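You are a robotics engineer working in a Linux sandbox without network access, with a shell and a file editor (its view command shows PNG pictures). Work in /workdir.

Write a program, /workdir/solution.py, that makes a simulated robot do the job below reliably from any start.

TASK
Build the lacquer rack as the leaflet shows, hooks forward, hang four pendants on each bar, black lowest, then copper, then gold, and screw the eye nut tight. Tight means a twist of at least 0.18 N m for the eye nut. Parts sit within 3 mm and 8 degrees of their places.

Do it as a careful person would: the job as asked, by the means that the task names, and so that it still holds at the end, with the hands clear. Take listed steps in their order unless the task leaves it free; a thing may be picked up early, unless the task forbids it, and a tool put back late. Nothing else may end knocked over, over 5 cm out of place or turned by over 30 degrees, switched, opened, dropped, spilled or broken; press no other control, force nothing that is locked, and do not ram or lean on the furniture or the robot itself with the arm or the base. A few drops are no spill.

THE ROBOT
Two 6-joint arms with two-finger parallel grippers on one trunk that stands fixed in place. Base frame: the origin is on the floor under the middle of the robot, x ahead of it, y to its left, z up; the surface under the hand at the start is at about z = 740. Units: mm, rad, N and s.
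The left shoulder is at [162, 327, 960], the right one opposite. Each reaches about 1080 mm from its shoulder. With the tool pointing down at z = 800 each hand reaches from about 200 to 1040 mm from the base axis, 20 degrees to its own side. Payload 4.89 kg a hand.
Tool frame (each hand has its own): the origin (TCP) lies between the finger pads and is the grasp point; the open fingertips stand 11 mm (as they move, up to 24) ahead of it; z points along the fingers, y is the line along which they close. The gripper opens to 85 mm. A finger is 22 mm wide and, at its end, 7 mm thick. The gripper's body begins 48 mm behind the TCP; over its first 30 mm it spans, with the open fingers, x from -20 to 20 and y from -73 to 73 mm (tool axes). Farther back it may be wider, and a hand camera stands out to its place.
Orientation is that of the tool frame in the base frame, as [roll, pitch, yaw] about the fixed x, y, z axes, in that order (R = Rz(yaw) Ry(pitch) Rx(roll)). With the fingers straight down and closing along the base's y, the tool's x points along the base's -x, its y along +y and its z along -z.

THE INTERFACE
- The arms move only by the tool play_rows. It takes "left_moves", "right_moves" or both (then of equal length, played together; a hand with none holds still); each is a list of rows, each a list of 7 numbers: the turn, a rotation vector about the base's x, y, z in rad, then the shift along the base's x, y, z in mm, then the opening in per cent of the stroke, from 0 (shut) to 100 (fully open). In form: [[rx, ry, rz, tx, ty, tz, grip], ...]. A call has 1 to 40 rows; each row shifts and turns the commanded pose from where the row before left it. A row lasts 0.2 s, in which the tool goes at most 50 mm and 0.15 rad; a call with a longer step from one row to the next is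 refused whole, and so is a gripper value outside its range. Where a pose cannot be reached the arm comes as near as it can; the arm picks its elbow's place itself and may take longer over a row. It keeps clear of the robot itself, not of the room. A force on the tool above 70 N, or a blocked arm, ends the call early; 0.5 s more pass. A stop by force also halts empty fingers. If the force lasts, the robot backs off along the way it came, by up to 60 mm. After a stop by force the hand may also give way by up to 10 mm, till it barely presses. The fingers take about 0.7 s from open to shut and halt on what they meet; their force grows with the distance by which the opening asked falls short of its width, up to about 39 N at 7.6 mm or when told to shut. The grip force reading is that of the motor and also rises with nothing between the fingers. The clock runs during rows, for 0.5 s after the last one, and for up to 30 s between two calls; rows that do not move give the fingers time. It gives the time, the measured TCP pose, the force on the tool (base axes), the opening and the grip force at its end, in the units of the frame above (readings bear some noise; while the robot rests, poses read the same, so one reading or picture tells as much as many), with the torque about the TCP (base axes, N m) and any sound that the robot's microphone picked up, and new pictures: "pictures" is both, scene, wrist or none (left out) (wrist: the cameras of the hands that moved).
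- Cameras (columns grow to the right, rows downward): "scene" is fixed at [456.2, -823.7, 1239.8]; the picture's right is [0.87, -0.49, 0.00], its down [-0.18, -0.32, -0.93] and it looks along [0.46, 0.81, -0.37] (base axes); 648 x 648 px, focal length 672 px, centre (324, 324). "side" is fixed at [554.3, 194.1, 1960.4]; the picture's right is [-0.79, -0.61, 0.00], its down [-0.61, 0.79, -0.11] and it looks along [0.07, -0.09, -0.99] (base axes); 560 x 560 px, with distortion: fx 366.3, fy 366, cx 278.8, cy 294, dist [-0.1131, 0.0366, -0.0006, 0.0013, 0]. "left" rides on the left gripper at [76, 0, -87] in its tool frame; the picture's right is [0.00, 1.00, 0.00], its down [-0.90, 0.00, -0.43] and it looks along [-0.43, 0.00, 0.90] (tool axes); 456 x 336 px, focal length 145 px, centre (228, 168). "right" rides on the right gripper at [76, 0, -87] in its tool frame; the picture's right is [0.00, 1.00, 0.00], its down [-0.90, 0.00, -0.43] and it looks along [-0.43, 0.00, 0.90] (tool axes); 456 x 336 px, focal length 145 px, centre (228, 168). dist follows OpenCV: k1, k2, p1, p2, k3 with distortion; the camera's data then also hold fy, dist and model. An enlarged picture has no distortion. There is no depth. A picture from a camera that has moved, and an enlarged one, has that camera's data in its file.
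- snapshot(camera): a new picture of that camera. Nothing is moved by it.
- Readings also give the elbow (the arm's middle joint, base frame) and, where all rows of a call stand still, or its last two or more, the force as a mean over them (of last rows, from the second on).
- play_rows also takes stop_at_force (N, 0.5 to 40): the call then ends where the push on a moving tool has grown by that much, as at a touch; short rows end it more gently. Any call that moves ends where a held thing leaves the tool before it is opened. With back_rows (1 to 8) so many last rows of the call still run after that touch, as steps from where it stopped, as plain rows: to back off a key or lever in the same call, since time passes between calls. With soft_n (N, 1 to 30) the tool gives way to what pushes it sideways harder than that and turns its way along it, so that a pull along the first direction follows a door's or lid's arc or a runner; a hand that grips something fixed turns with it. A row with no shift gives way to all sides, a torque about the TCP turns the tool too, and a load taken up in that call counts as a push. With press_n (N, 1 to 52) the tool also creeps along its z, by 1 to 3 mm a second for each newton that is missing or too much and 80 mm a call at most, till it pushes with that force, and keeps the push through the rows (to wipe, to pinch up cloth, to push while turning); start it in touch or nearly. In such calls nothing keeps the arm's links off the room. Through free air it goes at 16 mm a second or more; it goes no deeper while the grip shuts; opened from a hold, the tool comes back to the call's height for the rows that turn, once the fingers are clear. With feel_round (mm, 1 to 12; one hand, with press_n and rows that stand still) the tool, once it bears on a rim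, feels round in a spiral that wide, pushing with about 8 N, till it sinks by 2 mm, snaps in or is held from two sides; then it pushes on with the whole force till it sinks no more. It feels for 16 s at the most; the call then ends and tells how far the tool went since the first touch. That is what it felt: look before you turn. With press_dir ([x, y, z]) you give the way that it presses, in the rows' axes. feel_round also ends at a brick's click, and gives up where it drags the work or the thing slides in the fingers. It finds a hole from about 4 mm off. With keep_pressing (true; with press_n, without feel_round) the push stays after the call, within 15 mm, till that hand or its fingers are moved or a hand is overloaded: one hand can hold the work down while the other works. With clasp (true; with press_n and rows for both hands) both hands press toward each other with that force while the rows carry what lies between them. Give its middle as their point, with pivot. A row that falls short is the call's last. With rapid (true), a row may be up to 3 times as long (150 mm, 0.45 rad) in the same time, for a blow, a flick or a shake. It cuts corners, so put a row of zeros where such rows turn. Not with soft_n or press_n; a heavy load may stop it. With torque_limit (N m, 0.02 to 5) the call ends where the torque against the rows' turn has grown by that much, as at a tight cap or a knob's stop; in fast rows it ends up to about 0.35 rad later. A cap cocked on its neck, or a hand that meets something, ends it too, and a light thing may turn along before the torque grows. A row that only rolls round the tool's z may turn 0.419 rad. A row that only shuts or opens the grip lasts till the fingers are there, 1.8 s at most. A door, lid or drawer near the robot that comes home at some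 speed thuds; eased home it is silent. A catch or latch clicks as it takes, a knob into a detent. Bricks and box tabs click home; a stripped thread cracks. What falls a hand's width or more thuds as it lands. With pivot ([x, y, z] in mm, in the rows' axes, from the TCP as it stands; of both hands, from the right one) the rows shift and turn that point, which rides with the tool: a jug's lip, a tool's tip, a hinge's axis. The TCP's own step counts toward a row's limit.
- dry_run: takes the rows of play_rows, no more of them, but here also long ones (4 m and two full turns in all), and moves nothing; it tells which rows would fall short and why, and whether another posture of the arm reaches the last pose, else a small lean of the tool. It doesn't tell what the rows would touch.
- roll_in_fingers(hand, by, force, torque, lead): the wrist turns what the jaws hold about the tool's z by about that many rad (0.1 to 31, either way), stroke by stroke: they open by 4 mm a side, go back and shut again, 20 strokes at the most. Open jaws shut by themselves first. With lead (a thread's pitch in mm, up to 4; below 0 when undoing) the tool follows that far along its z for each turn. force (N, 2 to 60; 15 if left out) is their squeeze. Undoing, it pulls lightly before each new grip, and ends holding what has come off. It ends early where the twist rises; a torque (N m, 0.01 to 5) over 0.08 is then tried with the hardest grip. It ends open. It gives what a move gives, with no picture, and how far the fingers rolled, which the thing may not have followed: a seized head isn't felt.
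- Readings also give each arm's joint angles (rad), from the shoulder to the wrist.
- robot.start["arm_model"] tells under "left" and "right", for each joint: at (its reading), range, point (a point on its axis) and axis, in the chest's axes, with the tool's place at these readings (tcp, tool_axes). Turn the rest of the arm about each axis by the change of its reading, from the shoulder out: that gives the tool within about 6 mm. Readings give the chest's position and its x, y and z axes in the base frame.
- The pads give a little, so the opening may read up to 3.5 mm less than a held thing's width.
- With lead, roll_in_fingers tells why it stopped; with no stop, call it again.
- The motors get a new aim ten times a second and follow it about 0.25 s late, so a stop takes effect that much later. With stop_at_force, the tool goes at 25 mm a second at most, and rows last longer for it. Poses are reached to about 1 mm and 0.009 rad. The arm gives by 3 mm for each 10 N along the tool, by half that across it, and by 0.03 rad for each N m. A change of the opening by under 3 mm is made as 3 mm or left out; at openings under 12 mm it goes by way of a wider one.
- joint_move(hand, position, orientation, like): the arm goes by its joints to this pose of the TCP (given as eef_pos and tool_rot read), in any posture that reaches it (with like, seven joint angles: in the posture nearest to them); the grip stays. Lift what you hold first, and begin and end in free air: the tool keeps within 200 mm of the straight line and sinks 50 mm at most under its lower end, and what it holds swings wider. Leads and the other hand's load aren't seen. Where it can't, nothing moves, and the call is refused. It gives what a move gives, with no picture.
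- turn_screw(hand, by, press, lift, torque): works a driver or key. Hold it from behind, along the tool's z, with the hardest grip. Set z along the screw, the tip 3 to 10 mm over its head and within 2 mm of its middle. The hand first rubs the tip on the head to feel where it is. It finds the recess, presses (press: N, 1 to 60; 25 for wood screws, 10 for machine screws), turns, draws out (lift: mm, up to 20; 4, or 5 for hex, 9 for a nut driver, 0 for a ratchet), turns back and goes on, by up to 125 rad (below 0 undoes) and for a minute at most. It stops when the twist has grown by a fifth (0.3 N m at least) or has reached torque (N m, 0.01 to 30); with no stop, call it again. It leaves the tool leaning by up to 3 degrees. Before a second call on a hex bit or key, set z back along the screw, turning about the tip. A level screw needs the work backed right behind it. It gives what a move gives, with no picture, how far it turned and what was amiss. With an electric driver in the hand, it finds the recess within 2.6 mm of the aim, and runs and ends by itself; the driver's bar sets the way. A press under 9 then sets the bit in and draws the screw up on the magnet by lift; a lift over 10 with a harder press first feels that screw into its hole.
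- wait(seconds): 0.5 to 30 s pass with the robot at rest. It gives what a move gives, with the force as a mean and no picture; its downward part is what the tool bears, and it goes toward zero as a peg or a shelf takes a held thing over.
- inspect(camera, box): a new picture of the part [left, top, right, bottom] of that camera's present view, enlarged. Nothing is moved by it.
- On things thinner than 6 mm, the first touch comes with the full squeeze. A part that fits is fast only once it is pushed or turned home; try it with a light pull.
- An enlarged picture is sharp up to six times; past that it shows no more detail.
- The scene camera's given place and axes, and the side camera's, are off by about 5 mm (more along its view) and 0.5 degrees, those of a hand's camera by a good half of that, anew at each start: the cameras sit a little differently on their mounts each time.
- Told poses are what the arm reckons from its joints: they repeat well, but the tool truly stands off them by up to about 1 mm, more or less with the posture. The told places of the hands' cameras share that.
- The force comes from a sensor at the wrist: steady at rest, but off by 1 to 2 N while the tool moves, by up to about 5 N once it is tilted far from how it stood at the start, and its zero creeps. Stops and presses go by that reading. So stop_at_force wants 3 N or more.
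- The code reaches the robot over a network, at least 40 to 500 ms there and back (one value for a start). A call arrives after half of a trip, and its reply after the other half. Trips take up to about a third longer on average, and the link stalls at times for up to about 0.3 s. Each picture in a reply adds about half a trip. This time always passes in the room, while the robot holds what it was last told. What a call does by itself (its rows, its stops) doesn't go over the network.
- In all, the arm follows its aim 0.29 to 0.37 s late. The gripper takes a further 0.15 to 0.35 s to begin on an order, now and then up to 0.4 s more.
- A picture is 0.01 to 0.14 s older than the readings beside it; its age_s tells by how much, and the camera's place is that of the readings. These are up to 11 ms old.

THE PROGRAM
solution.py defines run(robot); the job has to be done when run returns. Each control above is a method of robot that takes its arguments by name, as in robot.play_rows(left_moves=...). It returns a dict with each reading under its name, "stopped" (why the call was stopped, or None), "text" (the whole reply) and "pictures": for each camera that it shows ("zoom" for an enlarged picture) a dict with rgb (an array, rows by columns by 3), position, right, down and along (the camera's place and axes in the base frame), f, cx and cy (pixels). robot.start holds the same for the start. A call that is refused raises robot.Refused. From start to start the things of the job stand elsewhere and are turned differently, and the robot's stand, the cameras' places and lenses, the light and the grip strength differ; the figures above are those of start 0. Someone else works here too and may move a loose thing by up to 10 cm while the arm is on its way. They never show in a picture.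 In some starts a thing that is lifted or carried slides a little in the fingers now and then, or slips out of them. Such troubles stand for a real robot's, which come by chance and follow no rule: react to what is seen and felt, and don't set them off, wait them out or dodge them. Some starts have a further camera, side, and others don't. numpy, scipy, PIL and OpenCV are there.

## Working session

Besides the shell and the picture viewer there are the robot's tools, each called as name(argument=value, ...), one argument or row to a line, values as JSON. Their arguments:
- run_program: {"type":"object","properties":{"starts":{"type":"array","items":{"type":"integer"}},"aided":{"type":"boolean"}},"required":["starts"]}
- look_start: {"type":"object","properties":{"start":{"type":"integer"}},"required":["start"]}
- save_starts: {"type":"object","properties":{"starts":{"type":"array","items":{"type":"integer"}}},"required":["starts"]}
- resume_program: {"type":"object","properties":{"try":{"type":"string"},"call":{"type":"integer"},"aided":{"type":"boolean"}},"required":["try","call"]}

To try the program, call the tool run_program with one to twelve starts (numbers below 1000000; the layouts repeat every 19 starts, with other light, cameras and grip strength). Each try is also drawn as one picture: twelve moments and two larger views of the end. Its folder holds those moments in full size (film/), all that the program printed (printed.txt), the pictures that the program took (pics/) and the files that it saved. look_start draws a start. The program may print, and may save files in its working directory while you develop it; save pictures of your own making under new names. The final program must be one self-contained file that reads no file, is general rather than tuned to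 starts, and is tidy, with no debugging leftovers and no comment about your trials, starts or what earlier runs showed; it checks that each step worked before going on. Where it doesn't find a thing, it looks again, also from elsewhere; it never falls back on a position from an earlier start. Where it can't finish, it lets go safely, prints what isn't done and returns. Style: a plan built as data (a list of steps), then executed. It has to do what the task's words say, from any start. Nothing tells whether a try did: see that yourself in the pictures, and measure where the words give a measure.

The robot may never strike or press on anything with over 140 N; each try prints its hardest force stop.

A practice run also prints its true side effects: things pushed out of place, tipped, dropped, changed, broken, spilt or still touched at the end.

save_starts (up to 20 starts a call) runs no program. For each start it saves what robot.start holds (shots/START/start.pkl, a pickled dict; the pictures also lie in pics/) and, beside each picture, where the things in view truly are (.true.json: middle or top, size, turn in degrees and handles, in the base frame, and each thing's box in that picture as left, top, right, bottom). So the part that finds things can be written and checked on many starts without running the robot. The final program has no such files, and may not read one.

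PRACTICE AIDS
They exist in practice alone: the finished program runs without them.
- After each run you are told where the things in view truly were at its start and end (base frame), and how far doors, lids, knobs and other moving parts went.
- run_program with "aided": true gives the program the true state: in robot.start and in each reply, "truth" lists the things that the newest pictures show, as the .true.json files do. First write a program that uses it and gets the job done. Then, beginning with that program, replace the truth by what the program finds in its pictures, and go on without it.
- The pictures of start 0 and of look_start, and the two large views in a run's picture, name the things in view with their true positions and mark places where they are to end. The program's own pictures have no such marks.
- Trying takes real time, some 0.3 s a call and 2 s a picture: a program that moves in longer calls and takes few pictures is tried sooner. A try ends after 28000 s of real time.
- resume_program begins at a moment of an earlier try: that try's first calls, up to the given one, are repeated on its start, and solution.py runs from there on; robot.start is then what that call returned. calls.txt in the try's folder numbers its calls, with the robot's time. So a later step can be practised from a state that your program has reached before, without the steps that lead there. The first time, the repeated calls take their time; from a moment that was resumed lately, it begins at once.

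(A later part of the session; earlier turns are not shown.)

```bash
cd /workdir && cat dev/src/00_head.py dev/src/10_geometry.py dev/src/20_shapes.py
```

```text
"""Builds the lacquer rack."""
import functools
import itertools
import math
from dataclasses import dataclass, replace

import cv2
import numpy as np
from scipy import ndimage
from scipy.spatial import ConvexHull, cKDTree
from scipy.spatial.transform import Rotation
from scipy.stats import qmc

# ---------------------------------------------------------------- geometry

TABLE = 740.0
X, Y, Z = np.eye(3)
HANDS = ("left", "right")
SIDE = {"left": 1.0, "right": -1.0}
OTHER = {"left": "right", "right": "left"}


def vec(*values):
    return np.array(values, float)


def unit(v):
    return v / np.linalg.norm(v, axis=-1, keepdims=True)


def turn(axis, degrees):
    return Rotation.from_rotvec(np.radians(degrees) * unit(np.asarray(axis, float))).as_matrix()


def angle(a, b):
    """The angle between two directions, in degrees."""
    return float(np.degrees(np.arccos(np.clip(unit(a) @ unit(b), -1, 1))))


def heading(v):
    return float(np.degrees(np.arctan2(v[1], v[0])))


def wrap(degrees):
    return (degrees + 180) % 360 - 180


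def tool(yaw=0.0, lean=0.0, roll=0.0):
    """Fingers down and leaning towards the heading `yaw`; with no roll the camera is underneath."""
    return turn(Z, yaw) @ turn(Y, -lean) @ np.diag([-1.0, 1.0, -1.0]) @ turn(Z, roll)


class Pose:
    """A rigid frame. `a @ b` chains two frames and `a @ points` maps points out of the frame."""

    def __init__(self, p=(0, 0, 0), R=None):
        self.p = np.array(p, float)
        self.R = np.eye(3) if R is None else np.array(R, float)

    def __matmul__(self, other):
        if isinstance(other, Pose):
            return Pose(self.p + self.R @ other.p, self.R @ other.R)
        return np.asarray(other, float) @ self.R.T + self.p

    def __add__(self, shift):
        return Pose(self.p + shift, self.R)

    def inverse(self):
        return Pose(-self.R.T @ self.p, self.R.T)

    def nudged(self, step):
        """Shifted by step[:3] and turned by the rotation vector step[3:], both in outer axes."""
        return Pose(self.p + step[:3], Rotation.from_rotvec(step[3:]).as_matrix() @ self.R)

    def step_to(self, other):
        return np.r_[other.p - self.p, Rotation.from_matrix(other.R @ self.R.T).as_rotvec()]


def flat(x, y, yaw=0.0, z=TABLE):
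    return Pose((x, y, z), turn(Z, yaw))


# ---------------------------------------------------------------- the arms

UPPER_ARM, FOREARM, WRIST_SIDE, WRIST_STEP, HAND_LENGTH = 425.0, 392.0, 134.0, 100.0, 242.1
ARM_BASE = {hand: vec(60, 420 * SIDE[hand], 960) for hand in HANDS}
TRUNK_FRONT, TRUNK_SIDE = 200.0, 330.0
JOINT_LOW = vec(-2.85, -1.55, 0.22, -1.05, 0.35, -2.95)
JOINT_HIGH = vec(2.85, 1.85, 2.75, 4.65, 2.79, 2.95)


def arm_posture(hand, pose, slack=0.0):
    """Joint angles and the places of elbow and wrist joints for a tool pose, or None out of reach."""
    mirror = vec(1, -SIDE[hand], 1)
    base = ARM_BASE["right"]
    along, across = pose.R[:, 2] * mirror, pose.R[:, 0] * mirror
    wrist = pose.p * mirror - HAND_LENGTH * along - base
    radius = math.hypot(wrist[0], wrist[1])
    if radius < 2 * WRIST_SIDE:
        return None
    q1 = math.atan2(wrist[1], wrist[0]) - math.asin(WRIST_SIDE / radius)
    out, side = vec(math.cos(q1), math.sin(q1), 0), vec(-math.sin(q1), math.cos(q1), 0)
    q5 = math.acos(min(1, max(-1, along @ side)))
    pitch = math.atan2(-along @ out, -along[2])
    step = math.cos(pitch) * out - math.sin(pitch) * Z
    knee = wrist - WRIST_STEP * step
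    far, high = knee @ out, knee[2]
    bend = (far ** 2 + high ** 2 - UPPER_ARM ** 2 - FOREARM ** 2) / (2 * UPPER_ARM * FOREARM)
    if abs(bend) > 1:
        return None
    q3 = math.acos(bend)
    q2 = math.atan2(far, high) - math.atan2(FOREARM * math.sin(q3), UPPER_ARM + FOREARM * bend)
    q6 = math.atan2(np.cross(step, along) @ across, -step @ across)
    joints = vec(q1, q2, q3, q2 + q3 - pitch, q5, q6)
    if (joints < JOINT_LOW - slack).any() or (joints > JOINT_HIGH + slack).any():
        return None
    elbow = UPPER_ARM * (math.sin(q2) * out + math.cos(q2) * Z)
    return joints, (np.array([elbow, knee - WRIST_SIDE * side, knee, wrist]) + base) * mirror


def fingertip(gap):
    """How far the fingertips stand ahead of the TCP at an opening."""
    return math.sqrt(57.1 ** 2 - (gap / 2 - 4.9) ** 2) - 32.3


# ---------------------------------------------------------------- shapes

def box(xs, ys, zs):
    return np.array([(x, y, z) for x in xs for y in ys for z in zs], float)


def circle(radius, z=0.0, count=20):
    a = np.arange(count) * 2 * np.pi / count
    return np.c_[radius * np.cos(a), radius * np.sin(a), np.full(count, z)]


def turned(*profile):
    """A body of revolution about z from (radius, height) pairs."""
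    return np.vstack([circle(radius, z) for radius, z in profile])


class Piece:
    """A convex body, given by its corners."""

    def __init__(self, corners):
        hull = ConvexHull(corners)
        self.corners = corners[hull.vertices]
        self.faces = corners[hull.simplices]
        self.planes = np.unique(hull.equations.round(4), axis=0)
        # Each edge, with the planes of the two faces that meet in it.
        face, corner = np.nonzero(hull.neighbors > np.arange(len(hull.neighbors))[:, None])
        self.edges = corners[hull.simplices[face[:, None], (corner[:, None] + (1, 2)) % 3]]
        self.sides = hull.equations[np.c_[face, hull.neighbors[face, corner]]]
        self.middle = (self.corners.min(0) + self.corners.max(0)) / 2
        self.radius = np.linalg.norm(self.corners - self.middle, axis=1).max()

    def distance(self, points):
        """A lower bound of each point's distance from the body, below zero inside it."""
        return (points @ self.planes[:, :3].T + self.planes[:, 3]).max(-1)

    def crosses(self, eye, points, reach):
        """Whether the lines from `eye` to `reach` times as far as each point pass through the body."""
        slope = (points - eye) @ self.planes[:, :3].T
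        meet = -(self.planes[:, :3] @ eye + self.planes[:, 3]) / np.where(slope == 0, 1e-12, slope)
        enter = np.where(slope < 0, meet, 0).max(1)
        leave = np.where(slope >= 0, meet, reach).min(1)
        return enter < np.minimum(leave, reach)

    def contour(self, eye):
        """The edges that bound the body as seen from `eye`."""
        facing = self.sides @ np.r_[eye, 1] > 0
        return self.edges[facing[:, 0] != facing[:, 1]]

    def skin(self, spacing):
        points = []
        for face in self.faces:
            n = int(np.linalg.norm(face - face[[1, 2, 0]], axis=1).max() / spacing * 1.5) + 1
            i, j = np.triu_indices(n + 1)
            points.append(np.c_[i, j - i, n - j] / n @ face)
        return np.vstack(points)


def thin_out(points, spacing):
    return points[np.unique(np.round(points / spacing).astype(int), axis=0, return_index=True)[1]]


class Shape:
    """Convex pieces of one colour, further pieces of other colours, and the rims of through holes."""

    def __init__(self, coloured, other=(), holes=()):
        self.coloured = [Piece(c) for c in coloured]
        self.pieces = self.coloured + [Piece(c) for c in other]
        self.holes = holes
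        self.corners = np.vstack([piece.corners for piece in self.pieces])
        self.low = np.array([piece.corners.min(0) for piece in self.pieces])
        self.high = np.array([piece.corners.max(0) for piece in self.pieces])

    def distance(self, points, limit=20.0):
        """A lower bound of the distance to the nearest of the points, told up to a limit."""
        points = points[((points > self.low.min(0) - limit) & (points < self.high.max(0) + limit)).all(1)]
        for piece, low, high in zip(self.pieces, self.low, self.high):
            if limit <= 0 or not len(points):
                break
            near = points[((points > low - limit) & (points < high + limit)).all(1)]
            if len(near):
                limit = min(limit, piece.distance(near).min())
        return limit

    def skin(self):
        return thin_out(np.vstack([piece.skin(3.0) for piece in self.pieces]), 3.0)

    def hides(self, pose, eye, points, reach=1.0):
        back = pose.inverse()
        eye, points = back @ eye, back @ points
        rays, hidden = unit(points - eye), np.zeros(len(points), bool)
        for piece in self.pieces:
            to_middle = piece.middle - eye
            near = to_middle @ to_middle - (rays @ to_middle) ** 2 < piece.radius ** 2
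            if near.any():
                hidden[near] |= piece.crosses(eye, points[near], reach)
        return hidden


# Every part's frame has x forward and z up, as the part sits in the finished rack.
PLATE_TOP, POST_TOP, STUD_TOP = 16.0, 224.0, 238.0
SLEEVE_LENGTH, HUB_HEIGHT = 54.0, 16.0
HOOKS = (-38.0, -114.0, 38.0, 114.0)
HOOK_LINE = ((4, 10), (10, 10), (20, 2), (34, 14))
PENDANT_RADIUS, EYE_HEIGHT = 25.0, 8.0
HUNG = vec(19.8, 0, -10)
SLOTS = np.arange(-90.0, 91, 36)
SLOT_HEIGHT = 30.0
NUT_RADIUS, RING_RADIUS, RING_WIRE, RING_HEIGHT = 13.0, 13.5, 2.65, 28.8


def hook_pieces():
    return [np.vstack([box([x], (y - 2.5, y + 2.5), (z - 1.2, z + 1.2)) for x, z in ends])
            for y in HOOKS for ends in zip(HOOK_LINE, HOOK_LINE[1:])]


def ring_pieces():
    wire = circle(RING_WIRE, count=10) + (0, RING_RADIUS, 0)
    cuts = [wire @ turn(X, a).T + RING_HEIGHT * Z for a in np.arange(-60, 241, 25)]
    return [np.vstack(pair) for pair in zip(cuts, cuts[1:])]


DISC = turned((PENDANT_RADIUS - 0.4, -1.5), (PENDANT_RADIUS - 0.4, 1.5))[:, [2, 0, 1]]
EYE = (circle(1.0, count=12) * (6.6, 8.0, 0))[:, [2, 0, 1]] + EYE_HEIGHT * Z
STAND = box((-106, 106), (-30, 30), (0, 20))
POST = [np.vstack([box((-4, 4), (-8, 8), (PLATE_TOP, POST_TOP - 7)), box((-3, 3), (-3, 3), [POST_TOP])]),
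        turned((3, POST_TOP), (3, STUD_TOP))]
SHAPES = {
    "foot": Shape([box((-30, 80), (-80, 80), (0.5, PLATE_TOP - 0.5))], POST),
    "post": Shape(POST),
    "sleeve": Shape([turned((13, 0), (13, SLEEVE_LENGTH))]),
    "bar": Shape([box((-4, 4), (-122.5, 122.5), (2, 14)), box((-11, 11), (-14, 14), (0, HUB_HEIGHT))], hook_pieces()),
    "pendant": Shape([DISC], holes=[EYE]),
    "nut": Shape([turned((NUT_RADIUS, 0), (NUT_RADIUS, 13.3), (9.5, 17))] + ring_pieces()),
    "stand": Shape([STAND]),
    "stocked stand": Shape([STAND], [DISC + (x, 0, SLOT_HEIGHT) for x in SLOTS]),
}


@functools.lru_cache(maxsize=None)
def hand_shape(gap):
    """The gripper with its camera at an opening, in the tool frame."""
    inner, tip = gap / 2, fingertip(gap)
    elbow_y, elbow_z = np.interp(gap, (0, 85), (55.5, 62.0)), np.interp(gap, (0, 42, 85), (-64.0, -75.0, -88.0))
    finger = [
        np.vstack([box((-11, 11), (inner, inner + 7), (tip - 37.5, tip - 3)), box((-8, 8), (inner, inner + 7), [tip])]),
        np.vstack([box((-8, 8), (inner + 7, inner + 10), [tip - 5]), box((-13.5, 13.5), (inner + 2, inner + 15), [tip - 34])]),
        np.vstack([box((-13.5, 13.5), (inner + 2, inner + 15), [tip - 34]),
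                   box((-13.5, 13.5), (inner + 2, inner + 32), (tip - 47, tip - 56))]),
        np.vstack([box((-19.5, 19.5), (inner + 2, inner + 14), (tip - 39, tip - 50)), box((-19.5, 19.5), (7, 20), (-72, -84))]),
        np.vstack([box((-13.5, 13.5), (inner + 20, inner + 32), (tip - 47, tip - 56)),
                   box((-13.5, 13.5), (elbow_y - 7, elbow_y + 7), (elbow_z - 7, elbow_z + 7))]),
        np.vstack([box((-13.5, 13.5), (elbow_y - 7, elbow_y + 7), (elbow_z - 7, elbow_z + 7)),
                   box((-13.5, 13.5), (24, 37), (-77, -91))]),
    ]
    body = [np.vstack([box((-14, 14), (-15, 15), [-48]), box((-30, 30), (-38, 38), (-76, -103))]),
            turned((38.5, -100), (40, -150)),
            box((-56, -30), (-16, 16), (-121, -82))]
    camera = [box((-14, 14), (-15, 15), (-30, -1)) @ turn(Y, -25.5).T + (76, 0, -87), box((30, 90), (-15, 15), (-128, -106))]
    return Shape(finger + [c * (1, -1, 1) for c in finger] + body, camera)
```

```bash
cd /workdir && cat dev/src/30_camera.py dev/src/40_fit.py dev/src/45_survey.py
```

```text
# ---------------------------------------------------------------- the hand cameras

PICTURE_SIZE, FOCAL_LENGTH = vec(456, 336), 145.2
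NOMINAL_MOUNT = Pose((76.3, 0, -87.1), unit(np.array([[0, 1, 0], [-0.9028, 0, -0.43], [-0.43, 0, 0.9028]])).T)
MOUNT_SPREAD = vec(2.5, 2.5, 2.5, 0.005, 0.005, 0.005)
# Stretches of the open gripper's outline as its camera sees it (one side, tool frame).
GRIPPER_OUTLINE = np.array([
    [[10.9, 42.47, 7.6], [11.1, 48.11, 7.67]], [[-2.65, 41.91, 9.1], [8.22, 41.66, 8.53]],
    [[-9.09, 41.95, -24.59], [-8.3, 41.57, 3.71]], [[14.12, 46.82, 1.45], [14.15, 46.82, -3.68]],
    [[10.46, 53.24, -8.19], [10.51, 53.27, -24.43]], [[19.78, 16.54, -64.41], [19.57, 29.49, -49.26]],
    [[14.17, 7.9, -50.71], [14.03, 13.88, -50.64]], [[14.05, 1.67, -52.2], [14.21, 6.58, -50.96]],
    [[12.5, 16.03, -52.54], [12.85, 18.78, -54.21]], [[12.7, 19.44, -54.58], [12.44, 21.42, -56.4]]])

RED, YELLOW, LIGHT = range(3)
# A colour is a product of ramps (channel, value that counts for nothing, value that counts in full).
COLOURS = {
    "wood": [(RED, -0.09, -0.05), (RED, 0.10, 0.06), (YELLOW, -0.17, -0.11), (YELLOW, 0.17, 0.11), (LIGHT, -0.9, -0.6)],
    "green": [(RED, -0.2, -0.5), (YELLOW, -0.35, -0.15)],
    "slate": [(RED, -0.08, -0.17), (RED, -0.5, -0.38), (YELLOW, -0.18, -0.32), (YELLOW, -0.75, -0.55), (LIGHT, 0.15, -0.1)],
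    "white": [(RED, -0.38, -0.28), (YELLOW, -0.08, -0.22), (YELLOW, -0.65, -0.48), (LIGHT, -0.8, -0.3)],
    "steel": [(RED, -0.5, -0.38), (RED, 0.0, -0.08), (YELLOW, -0.05, -0.18)],
    "gold": [(RED, -0.25, -0.12), (RED, 0.3, 0.17), (YELLOW, 0.08, 0.3)],
    "copper": [(RED, 0.12, 0.3)],
    "black": [(LIGHT, -0.75, -1.15), (RED, 0.25, 0.12), (YELLOW, 0.2, 0.05)],
    "brown": [(RED, -0.06, 0.02), (YELLOW, -0.35, -0.2), (LIGHT, -0.3, -0.6)],
}


def sample(image, pixels):
    """The image between its pixels; `pixels` has any shape that ends in (column, row)."""
    spots = pixels.reshape(-1, 2).astype(np.float32)
    rows = np.resize(spots, (len(spots) // 1024 + 1, 1024, 2))
    values = cv2.remap(image, rows, None, cv2.INTER_LINEAR, borderMode=cv2.BORDER_REPLICATE)
    return values.reshape(-1, *image.shape[2:])[:len(spots)].reshape(*pixels.shape[:-1], *image.shape[2:])


def ramp(value, low, high):
    return np.clip((value - low) / (high - low), 0, 1)


@functools.lru_cache(maxsize=None)
def scatter(dimensions, count):
    """Evenly spread points in a ball of radius 2.5, the first at its middle."""
    points = qmc.Halton(dimensions, scramble=False).random(count * 2 ** max(dimensions - 2, 1)) * 2 - 1
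    return 2.5 * np.vstack([np.zeros(dimensions), points[np.linalg.norm(points, axis=1) < 1][:count]])


def log_colours(rgb):
    """Redness, yellowness and brightness, as logarithms."""
    red, green, blue = np.log(np.moveaxis(rgb, -1, 0) + 5)
    return np.stack([red - green, green - blue, (red + green + blue) / 3], -1)


class View:
    """One picture of a hand camera, with the camera's frame and the hand that stands in its way."""

    def __init__(self, picture, camera, hand_pose=None, gap=85, bench=None):
        self.rgb = cv2.GaussianBlur(picture["rgb"].astype(np.float32), (0, 0), 0.6)
        self.focal = picture["f"]
        self.centre = vec(picture["cx"], picture["cy"]) - 0.5
        self.camera, self.hand_pose, self.hand, self.bench = camera, hand_pose, hand_shape(round(gap)), bench
        self.masks = {}

    def project(self, points):
        local = (points - self.camera.p) @ self.camera.R
        return local[..., :2] / np.maximum(local[..., 2:], 1e-3) * self.focal + self.centre

    def frames(self, pixels, border=1.0):
        return ((pixels >= border) & (pixels <= PICTURE_SIZE - 1 - border)).all(-1)

    def behind_hand(self, points):
        back = self.hand_pose.inverse()
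        eye, points = back @ self.camera.p, back @ points
        return np.any([piece.crosses(eye, points, 0.99) for piece in self.hand.coloured], 0)

    def tint(self):
        """Each pixel's colour against that of the bare bench."""
        colours = log_colours(self.rgb) - self.bench.astype(np.float32)
        glare = self.rgb[..., :2] > 243
        colours[..., :2] = np.where(glare & (self.rgb[..., 2:] < 225), np.maximum(colours[..., :2], 0), colours[..., :2])
        wood = (np.abs(colours) < (0.06, 0.12, 0.8)).all(-1)
        if wood.mean() > 0.1:
            colours[..., 2] -= np.median(colours[wood, 2])
        return colours

    def likeness(self, colour):
        """How much each pixel looks like a colour, from 0 to 1."""
        if colour not in self.masks:
            mask = np.ones(self.rgb.shape[:2], np.float32)
            for channel, none, full in COLOURS[colour]:
                mask *= ramp(self.tint[..., channel], none, full)
            self.masks[colour] = mask
        return self.masks[colour]

    def silhouette(self, bodies, grow):
        """A mask of convex bodies, each given by its corners, grown by some pixels."""
        mask = np.zeros(self.rgb.shape[:2], np.float32)
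        for corners in bodies:
            if ((corners - self.camera.p) @ self.camera.R[:, 2]).min() > 1:
                pixels = np.clip(self.project(corners), -9000, 9000)
                cv2.fillConvexPoly(mask, cv2.convexHull(pixels.round().astype(np.int32)), 1.0)
        return cv2.dilate(mask, np.ones((2 * grow + 1, 2 * grow + 1), np.uint8))

    def hand_mask(self):
        return self.silhouette([self.hand_pose @ piece.corners for piece in self.hand.coloured], 2)

    def shows(self, points):
        """Pixels of far points, and whether each is in the picture and clear of the hand."""
        pixels = self.project(points)
        return pixels, self.frames(pixels) & (sample(self.hand_mask, pixels) < 0.5)


def calibrate_mount(picture):
    """The camera's place on the hand, from the outline of the open gripper, and the share of it that was seen."""
    points, tangents = [], []
    for mirror in (1, -1):
        for a, b in GRIPPER_OUTLINE * (1, mirror, 1):
            n = max(3, int(np.linalg.norm(b - a) / 1.5))
            points.append(a + (np.arange(n)[:, None] + 0.5) / n * (b - a))
            tangents.append(np.tile(unit(b - a) * mirror, (n, 1)))
    points, tangents = np.vstack(points), np.vstack(tangents)
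    view = View(picture, NOMINAL_MOUNT)
    grey = view.rgb.mean(2)
    normals = unit(view.project(points + 0.01 * tangents) - view.project(points))[:, ::-1] * (1, -1)

    def project(offset):
        """The outline's pixels; the seventh number widens it, as blur and exposure do."""
        view.camera = NOMINAL_MOUNT.nudged(offset[:6] * MOUNT_SPREAD)
        return view.project(points) + 0.3 * offset[6] * normals

    def contrast(offset, width):
        pixels = project(offset)
        outside, inside = sample(grey, pixels + width * normals), sample(grey, pixels - width * normals)
        return np.minimum((outside - inside) / (outside + inside + 20), 0.35).mean()

    offset = np.zeros(7)
    for spread, width in ((1.3, 7), (0.3, 3)):
        trials = offset + spread * scatter(3, 1200) @ np.eye(3, 7)
        offset = max(trials, key=lambda trial: contrast(trial, width))
    for reach in (6, 4, 2.5, 2, 1.5):
        pixels = project(offset)
        steps = np.arange(-reach - 1, reach + 1.01, 0.25)
        profile = sample(grey, pixels[:, None] + steps[:, None] * normals[:, None])
        rise, steps = profile[:, 8:] - profile[:, :-8], steps[4:-4]
        strength = rise / (profile[:, 8:] + profile[:, :-8] + 20)
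        rise = rise * (np.abs(steps - steps[strength.argmax(1), None]) <= 1.51)
        peak = np.maximum(rise - rise.max(1, keepdims=True) / 2, 0)
        edges = pixels + normals * (peak @ steps / (peak.sum(1) + 1e-9))[:, None]
        trust = ramp(strength.max(1), 0.05, 0.18)
        for _ in range(4):
            miss, *others = [((project(offset + d) - edges) * normals).sum(1) for d in 1e-3 * np.eye(8, 7, -1)]
            slopes = (np.array(others) - miss).T / 1e-3
            weights = trust / (1 + (3 * miss / reach) ** 2) ** 2 * (2 / reach) ** 2
            offset = offset - np.linalg.solve(slopes.T @ (slopes * weights[:, None]) + np.eye(7),
                                              slopes.T @ (weights * miss) + offset)
    return NOMINAL_MOUNT.nudged(offset[:6] * MOUNT_SPREAD), float(np.mean(trust * (np.abs(miss) < 1)))


# ---------------------------------------------------------------- fitting a shape to pictures

OPPONENT = np.array([[0.33, 0.33, 0.33], [1.6, -1.6, 0], [0.5, 0.9, -1.4]], np.float32)


def freedoms(frame=None, **spread):
    """Ways in which a pose may be off, as rows (shift, turn): x, y, z in mm and rx, ry, rz in degrees."""
    axes = np.eye(3) if frame is None else frame
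    rows = [np.r_[size * axes[:, "xyz".index(name)], 0, 0, 0] if len(name) == 1 else
            np.r_[0, 0, 0, np.radians(size) * axes[:, "xyz".index(name[1])]] for name, size in spread.items()]
    return np.array(rows)


def outline(shape, pose, view, others=()):
    """The visible outline: its points, their outward normals in the picture, and which are of the shape's colour."""
    eye = pose.inverse() @ view.camera.p
    loops = [(piece.contour(eye), piece.middle, 1, piece in shape.coloured) for piece in shape.pieces]
    loops += [(np.stack([rim, np.roll(rim, 1, 0)], 1), rim.mean(0), -1, True) for rim in shape.holes]
    found = []
    for edges, middle, outward, coloured in loops:
        if not len(edges):
            continue
        ends = np.clip(view.project(pose @ edges), -600, 1000)
        run = np.r_[0, np.cumsum(np.linalg.norm(ends[:, 1] - ends[:, 0], axis=1) + 1e-6)]
        spacing = max(2.0, run[-1] / 220)
        where = np.interp(np.arange(spacing / 2, run[-1], spacing), run, np.arange(len(run)))
        a, b = edges[where.astype(int)].transpose(1, 0, 2)
        normal = unit(np.cross(b - a, a - eye))
        normal *= outward * np.sign(((a - middle) * normal).sum(1))[:, None]
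        found.append(np.c_[a + (where % 1)[:, None] * (b - a), normal, np.full((len(a), 2), (coloured, outward))])
    found = np.vstack(found)
    found = found[view.frames(view.project(pose @ found[:, :3]), 3)]
    points, normals = pose @ found[:, :3], found[:, 3:6] @ pose.R.T
    beside = points + 0.4 * normals
    hidden = shape.hides(pose, view.camera.p, beside, 10.0) & (found[:, 7] > 0) | view.behind_hand(beside)
    for other, place in others:
        hidden |= other.hides(place, view.camera.p, beside, 0.99)
    return points[~hidden], unit(normals @ view.camera.R[:, :2])[~hidden], found[~hidden, 6] > 0


def edge_profile(view, colour, points, normals, coloured, steps):
    """The strength of colour edges along each normal, and how well each suits the rim of that colour."""
    lines = view.project(points)[:, None] + steps[:, None] * normals[:, None]
    shift = normals[:, None]
    strength = np.linalg.norm((sample(view.rgb, lines + shift) - sample(view.rgb, lines - shift)) @ OPPONENT.T, axis=-1)
    strength /= (sample(view.rgb, lines + 4 * shift) + sample(view.rgb, lines - 4 * shift)).mean(-1) / 2 + 15
    inside, outside = (sample(view.likeness(colour), lines + side * shift) for side in (-1.5, 2.0))
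    suits = np.where(coloured[:, None], (0.2 + 0.8 * inside) * (1 - 0.6 * outside), 0.6)
    return strength, suits * ramp(strength, 0.04, 0.22) * view.frames(lines)


@dataclass
class Fit:
    pose: Pose
    match: float = 0.0   # how much of the outline of the shape's colour lies on suitable edges
    extra: float = 0.0   # the same for the other pieces
    count: int = 0       # how many points of the outline were in view

    @property
    def score(self):
        return self.match + self.extra / 2


def fit(shape, colour, pose, views, free, others=()):
    """Moves a pose within its freedoms till the shape's outline lies on the edges in the views."""
    start, offset, result = pose, np.zeros(len(free)), Fit(pose)
    for scale in (1.0, 0.45, 0.2, 0.08, 0, 0):
        pose, rows = start.nudged(offset @ free), []
        for view in views:
            points, normals, coloured = outline(shape, pose, view, others)
            if coloured.sum() >= 8:
                moved = points + 0.01 * (free[:, None, :3] + np.cross(free[:, None, 3:], points - pose.p))
                slopes = ((view.project(moved) - view.project(points)) * normals).sum(-1).T / 0.01
                rows.append((view, points, normals, coloured, slopes))
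        if not rows:
            return Fit(start)
        if scale:
            trials = scale * scatter(len(free), 700)
            score = np.zeros(len(trials))
            for view, points, normals, coloured, slopes in rows:
                swing = scale * np.linalg.norm(slopes, axis=1)
                reach = int(min(2.5 * swing.max(), 150)) + 2
                _, table = edge_profile(view, colour, points, normals, coloured, np.arange(-reach, reach + 1.0))
                slack = 0.08 * len(free) * np.median(swing)
                table = ndimage.maximum_filter1d(table, 2 * int(slack / 2) + 1)
                table = ndimage.gaussian_filter1d(table, 0.5 + slack / 2)
                index = np.clip(np.rint(slopes @ trials.T).astype(int) + reach, 0, 2 * reach)
                score += np.take_along_axis(table, index, 1).sum(0)
            offset = offset + trials[np.argmax(score * (1 - 0.01 * ((offset + trials) ** 2).sum(1)))]
            continue
        steps, gathered = np.arange(-3, 3.01, 0.25), []
        for view, points, normals, coloured, slopes in rows:
            strength, table = edge_profile(view, colour, points, normals, coloured, steps)
            best = np.argmax(table * np.sqrt(strength) * np.exp(-steps ** 2 / 12), 1)
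            strength = strength * (np.abs(steps - steps[best, None]) <= 1.01)
            peak = np.maximum(strength - 0.7 * strength.max(1, keepdims=True), 0)
            gathered.append(np.c_[peak @ steps / (peak.sum(1) + 1e-9), table[np.arange(len(best)), best], coloured, slopes])
        miss, trust, coloured, slopes = np.split(np.vstack(gathered), (1, 2, 3), 1)
        # One more unknown widens the whole outline, as blur and exposure do.
        slopes, step = np.c_[slopes, np.ones(len(slopes))], np.zeros(len(free) + 1)
        for _ in range(4):
            left = miss[:, 0] - slopes @ step
            weights = trust[:, 0] / (1 + (left / 1.5) ** 2) ** 2 * min(1, 60 / len(left))
            step += np.linalg.solve(slopes.T @ (slopes * weights[:, None]) + np.eye(len(step)),
                                    slopes.T @ (weights * left) - np.r_[offset, 0] - step)
        offset = offset + step[:-1]
        hits, coloured = trust[:, 0] * ramp(np.abs(left), 2.5, 1.0), coloured[:, 0] > 0
        result = Fit(start.nudged(offset @ free), hits[coloured].mean(),
                     hits[~coloured].sum() / (np.sum(~coloured) + 5) / 0.6, int(coloured.sum()))
    return result


# ---------------------------------------------------------------- finding things on the bench

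CELL = 2.5
BENCH = np.stack(np.meshgrid(np.arange(200, 1200, CELL), np.arange(-660, 660, CELL), [TABLE], indexing="ij"), -1)[:, :, 0]


@dataclass
class Rest:
    """A way in which a kind of thing lies on the bench."""
    name: str
    pose: Pose            # the thing's frame when its middle is over the origin, at yaw zero
    yaw_step: float       # how finely its top view must be turned to find it
    twins: tuple = (0,)   # turns that give nearly the same top view


RESTS = {
    "stocked stand": [Rest("upright", Pose(), 6)],
    "foot": [Rest("upright", Pose((-25, 0, 0)), 6, (0, 180))],
    "bar": [Rest("upright", Pose(), 3, (0, 180))],
    "sleeve": [Rest("upright", Pose(), 360), Rest("lying", Pose((-27, 0, 13), turn(Y, 90)), 15)],
    "nut": [Rest("lying", Pose((-17, 0, 16.5), turn(Y, 108.6)), 30, tuple(range(0, 360, 45))),
            Rest("upright", Pose(), 360, (0, 45, 90, 135))],
    "pendant": [Rest("lying", Pose((0, 0, 1.5), turn(Y, -90)), 360, tuple(range(0, 360, 60)))],
}
PENDANT_TINTS = {"black": (0.03, -0.15, -1.75), "copper": (0.53, 0.27, -0.85), "gold": (0.11, 0.62, -0.68)}


def bench_colour(views):
    """The commonest colour that a camera sees in the bench's plane."""
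    seen = []
    for view in views:
        pixels, shown = view.shows(BENCH[100:320:4, 80:-80:4].reshape(-1, 3))
        seen.append(log_colours(sample(view.rgb, pixels[shown])))
    seen = np.vstack(seen)
    seen = seen[(seen[:, RED] > 0.03) & (seen[:, YELLOW] > 0.15)]
    near = (np.abs(seen - np.median(seen, 0)) < (0.08, 0.15, 1.0)).all(1)
    return np.median(seen[near], 0)


def top_view(views, colours, height):
    """How much the bench looks like these colours from above, at a height over it."""
    points = BENCH + height * Z
    total, weight = np.zeros((2, *BENCH.shape[:2]), np.float32)
    for view in views:
        pixels, shown = view.shows(points)
        steep = shown * np.abs(unit(points - view.camera.p)[..., 2]) ** 4
        total += steep * sample(np.max([view.likeness(colour) for colour in colours], 0), pixels)
        weight += steep
    return total / (weight + 0.02)


def likely_places(views, shape, colours, rest, area, count):
    """The places (x, y, yaw) within an area where the top view looks most like the shape."""
    bodies = [rest.pose @ piece.corners for piece in shape.coloured]
    corners = np.vstack(bodies)
    picture = top_view(views, colours, (corners[:, 2].max() + corners[:, 2].min()) / 2)
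    half = int(np.linalg.norm(corners[:, :2], axis=1).max() / CELL) + 8
    yaws, scores = np.arange(0, 180, rest.yaw_step), []
    for yaw in yaws:
        stamp = np.zeros((2 * half + 1, 2 * half + 1), np.uint8)
        for body in bodies:
            cells = (body @ turn(Z, yaw).T)[:, 1::-1] / CELL + half
            cv2.fillConvexPoly(stamp, cv2.convexHull((cells * 16).astype(np.int32)), 1, shift=4)
        away = ndimage.distance_transform_edt(stamp == 0)
        around = (away > 2) & (away < 7)
        scores.append(cv2.filter2D(picture, -1, stamp / stamp.sum() - around / around.sum()))
    best = np.max(scores, 0) * area
    peaks = np.argwhere((best == ndimage.maximum_filter(best, 11)) & (best > 0.08))
    peaks = sorted(map(tuple, peaks), key=lambda cell: -best[cell])[:count]
    return [(*BENCH[cell][:2], yaws[np.argmax([score[cell] for score in scores])]) for cell in peaks]


def spot(views, kind, colour, rest, x, y, yaw, others=(), spread=4.0):
    """The best fit of a thing that rests near a place, among the twins of its rest."""
    shape, place = SHAPES[kind], vec(x, y, TABLE + 15)
    views = [view for view in views if view.frames(view.project(place), -20)]
    views = sorted(views, key=lambda view: np.linalg.norm(view.camera.p - place) / view.focal)[:4]
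    size = np.linalg.norm((rest.pose @ shape.corners)[:, :2], axis=1).max()
    free = freedoms(x=spread, y=spread, rz=np.degrees(spread / size) * 1.2)
    if kind == "sleeve" and rest.name == "upright":
        free = free[:2]
    fits = [fit(shape, colour, flat(x, y, yaw + twin) @ rest.pose, views, free, others) for twin in rest.twins]
    return max(fits, key=lambda found: found.score)


def search(views, kind, colour, area, count, others=(), rests=None):
    """Fits of the things of a kind that the views show within an area, the best first."""
    colours = [colour, *PENDANT_TINTS] if kind == "stocked stand" else [colour]
    found = [spot(views, kind, colour, rest, *place, others) for rest in rests or RESTS[kind]
             for place in likely_places(views, SHAPES[kind], colours, rest, area, count)]
    distinct = []
    for one in sorted(found, key=lambda one: -one.score):
        skin = one.pose @ SHAPES[kind].skin
        if all(SHAPES[kind].distance(other.pose.inverse() @ skin) > 0 for other in distinct):
            distinct.append(one)
    return distinct


def pendant_colour(views, pose):
    """The colour of the pendant that stands in a slot, or None if none is seen there."""
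    face = np.array([(0, y, z) for y in (-19, -15, -11, 11, 15, 19) for z in range(0, 17, 4) if math.hypot(y, z) < 22])
    seen = [np.zeros((0, 3))]
    for view in views:
        ray = unit(pose.inverse() @ view.camera.p)
        if abs(ray[0]) > 0.2 and ray[2] > 0.6:
            pixels, shown = view.shows(pose @ face)
            shown &= ~SHAPES["pendant"].hides(pose @ Pose(36 * np.sign(ray[0]) * X), view.camera.p, pose @ face)
            seen.append(sample(view.tint, pixels[shown]))
    seen = np.vstack(seen)
    if len(seen) < 10:
        return None
    misses = {colour: np.linalg.norm((np.median(seen, 0) - tint) * (1, 0.7, 0.35)) for colour, tint in PENDANT_TINTS.items()}
    colour = min(misses, key=misses.get)
    return colour if misses[colour] < 0.27 else None
```

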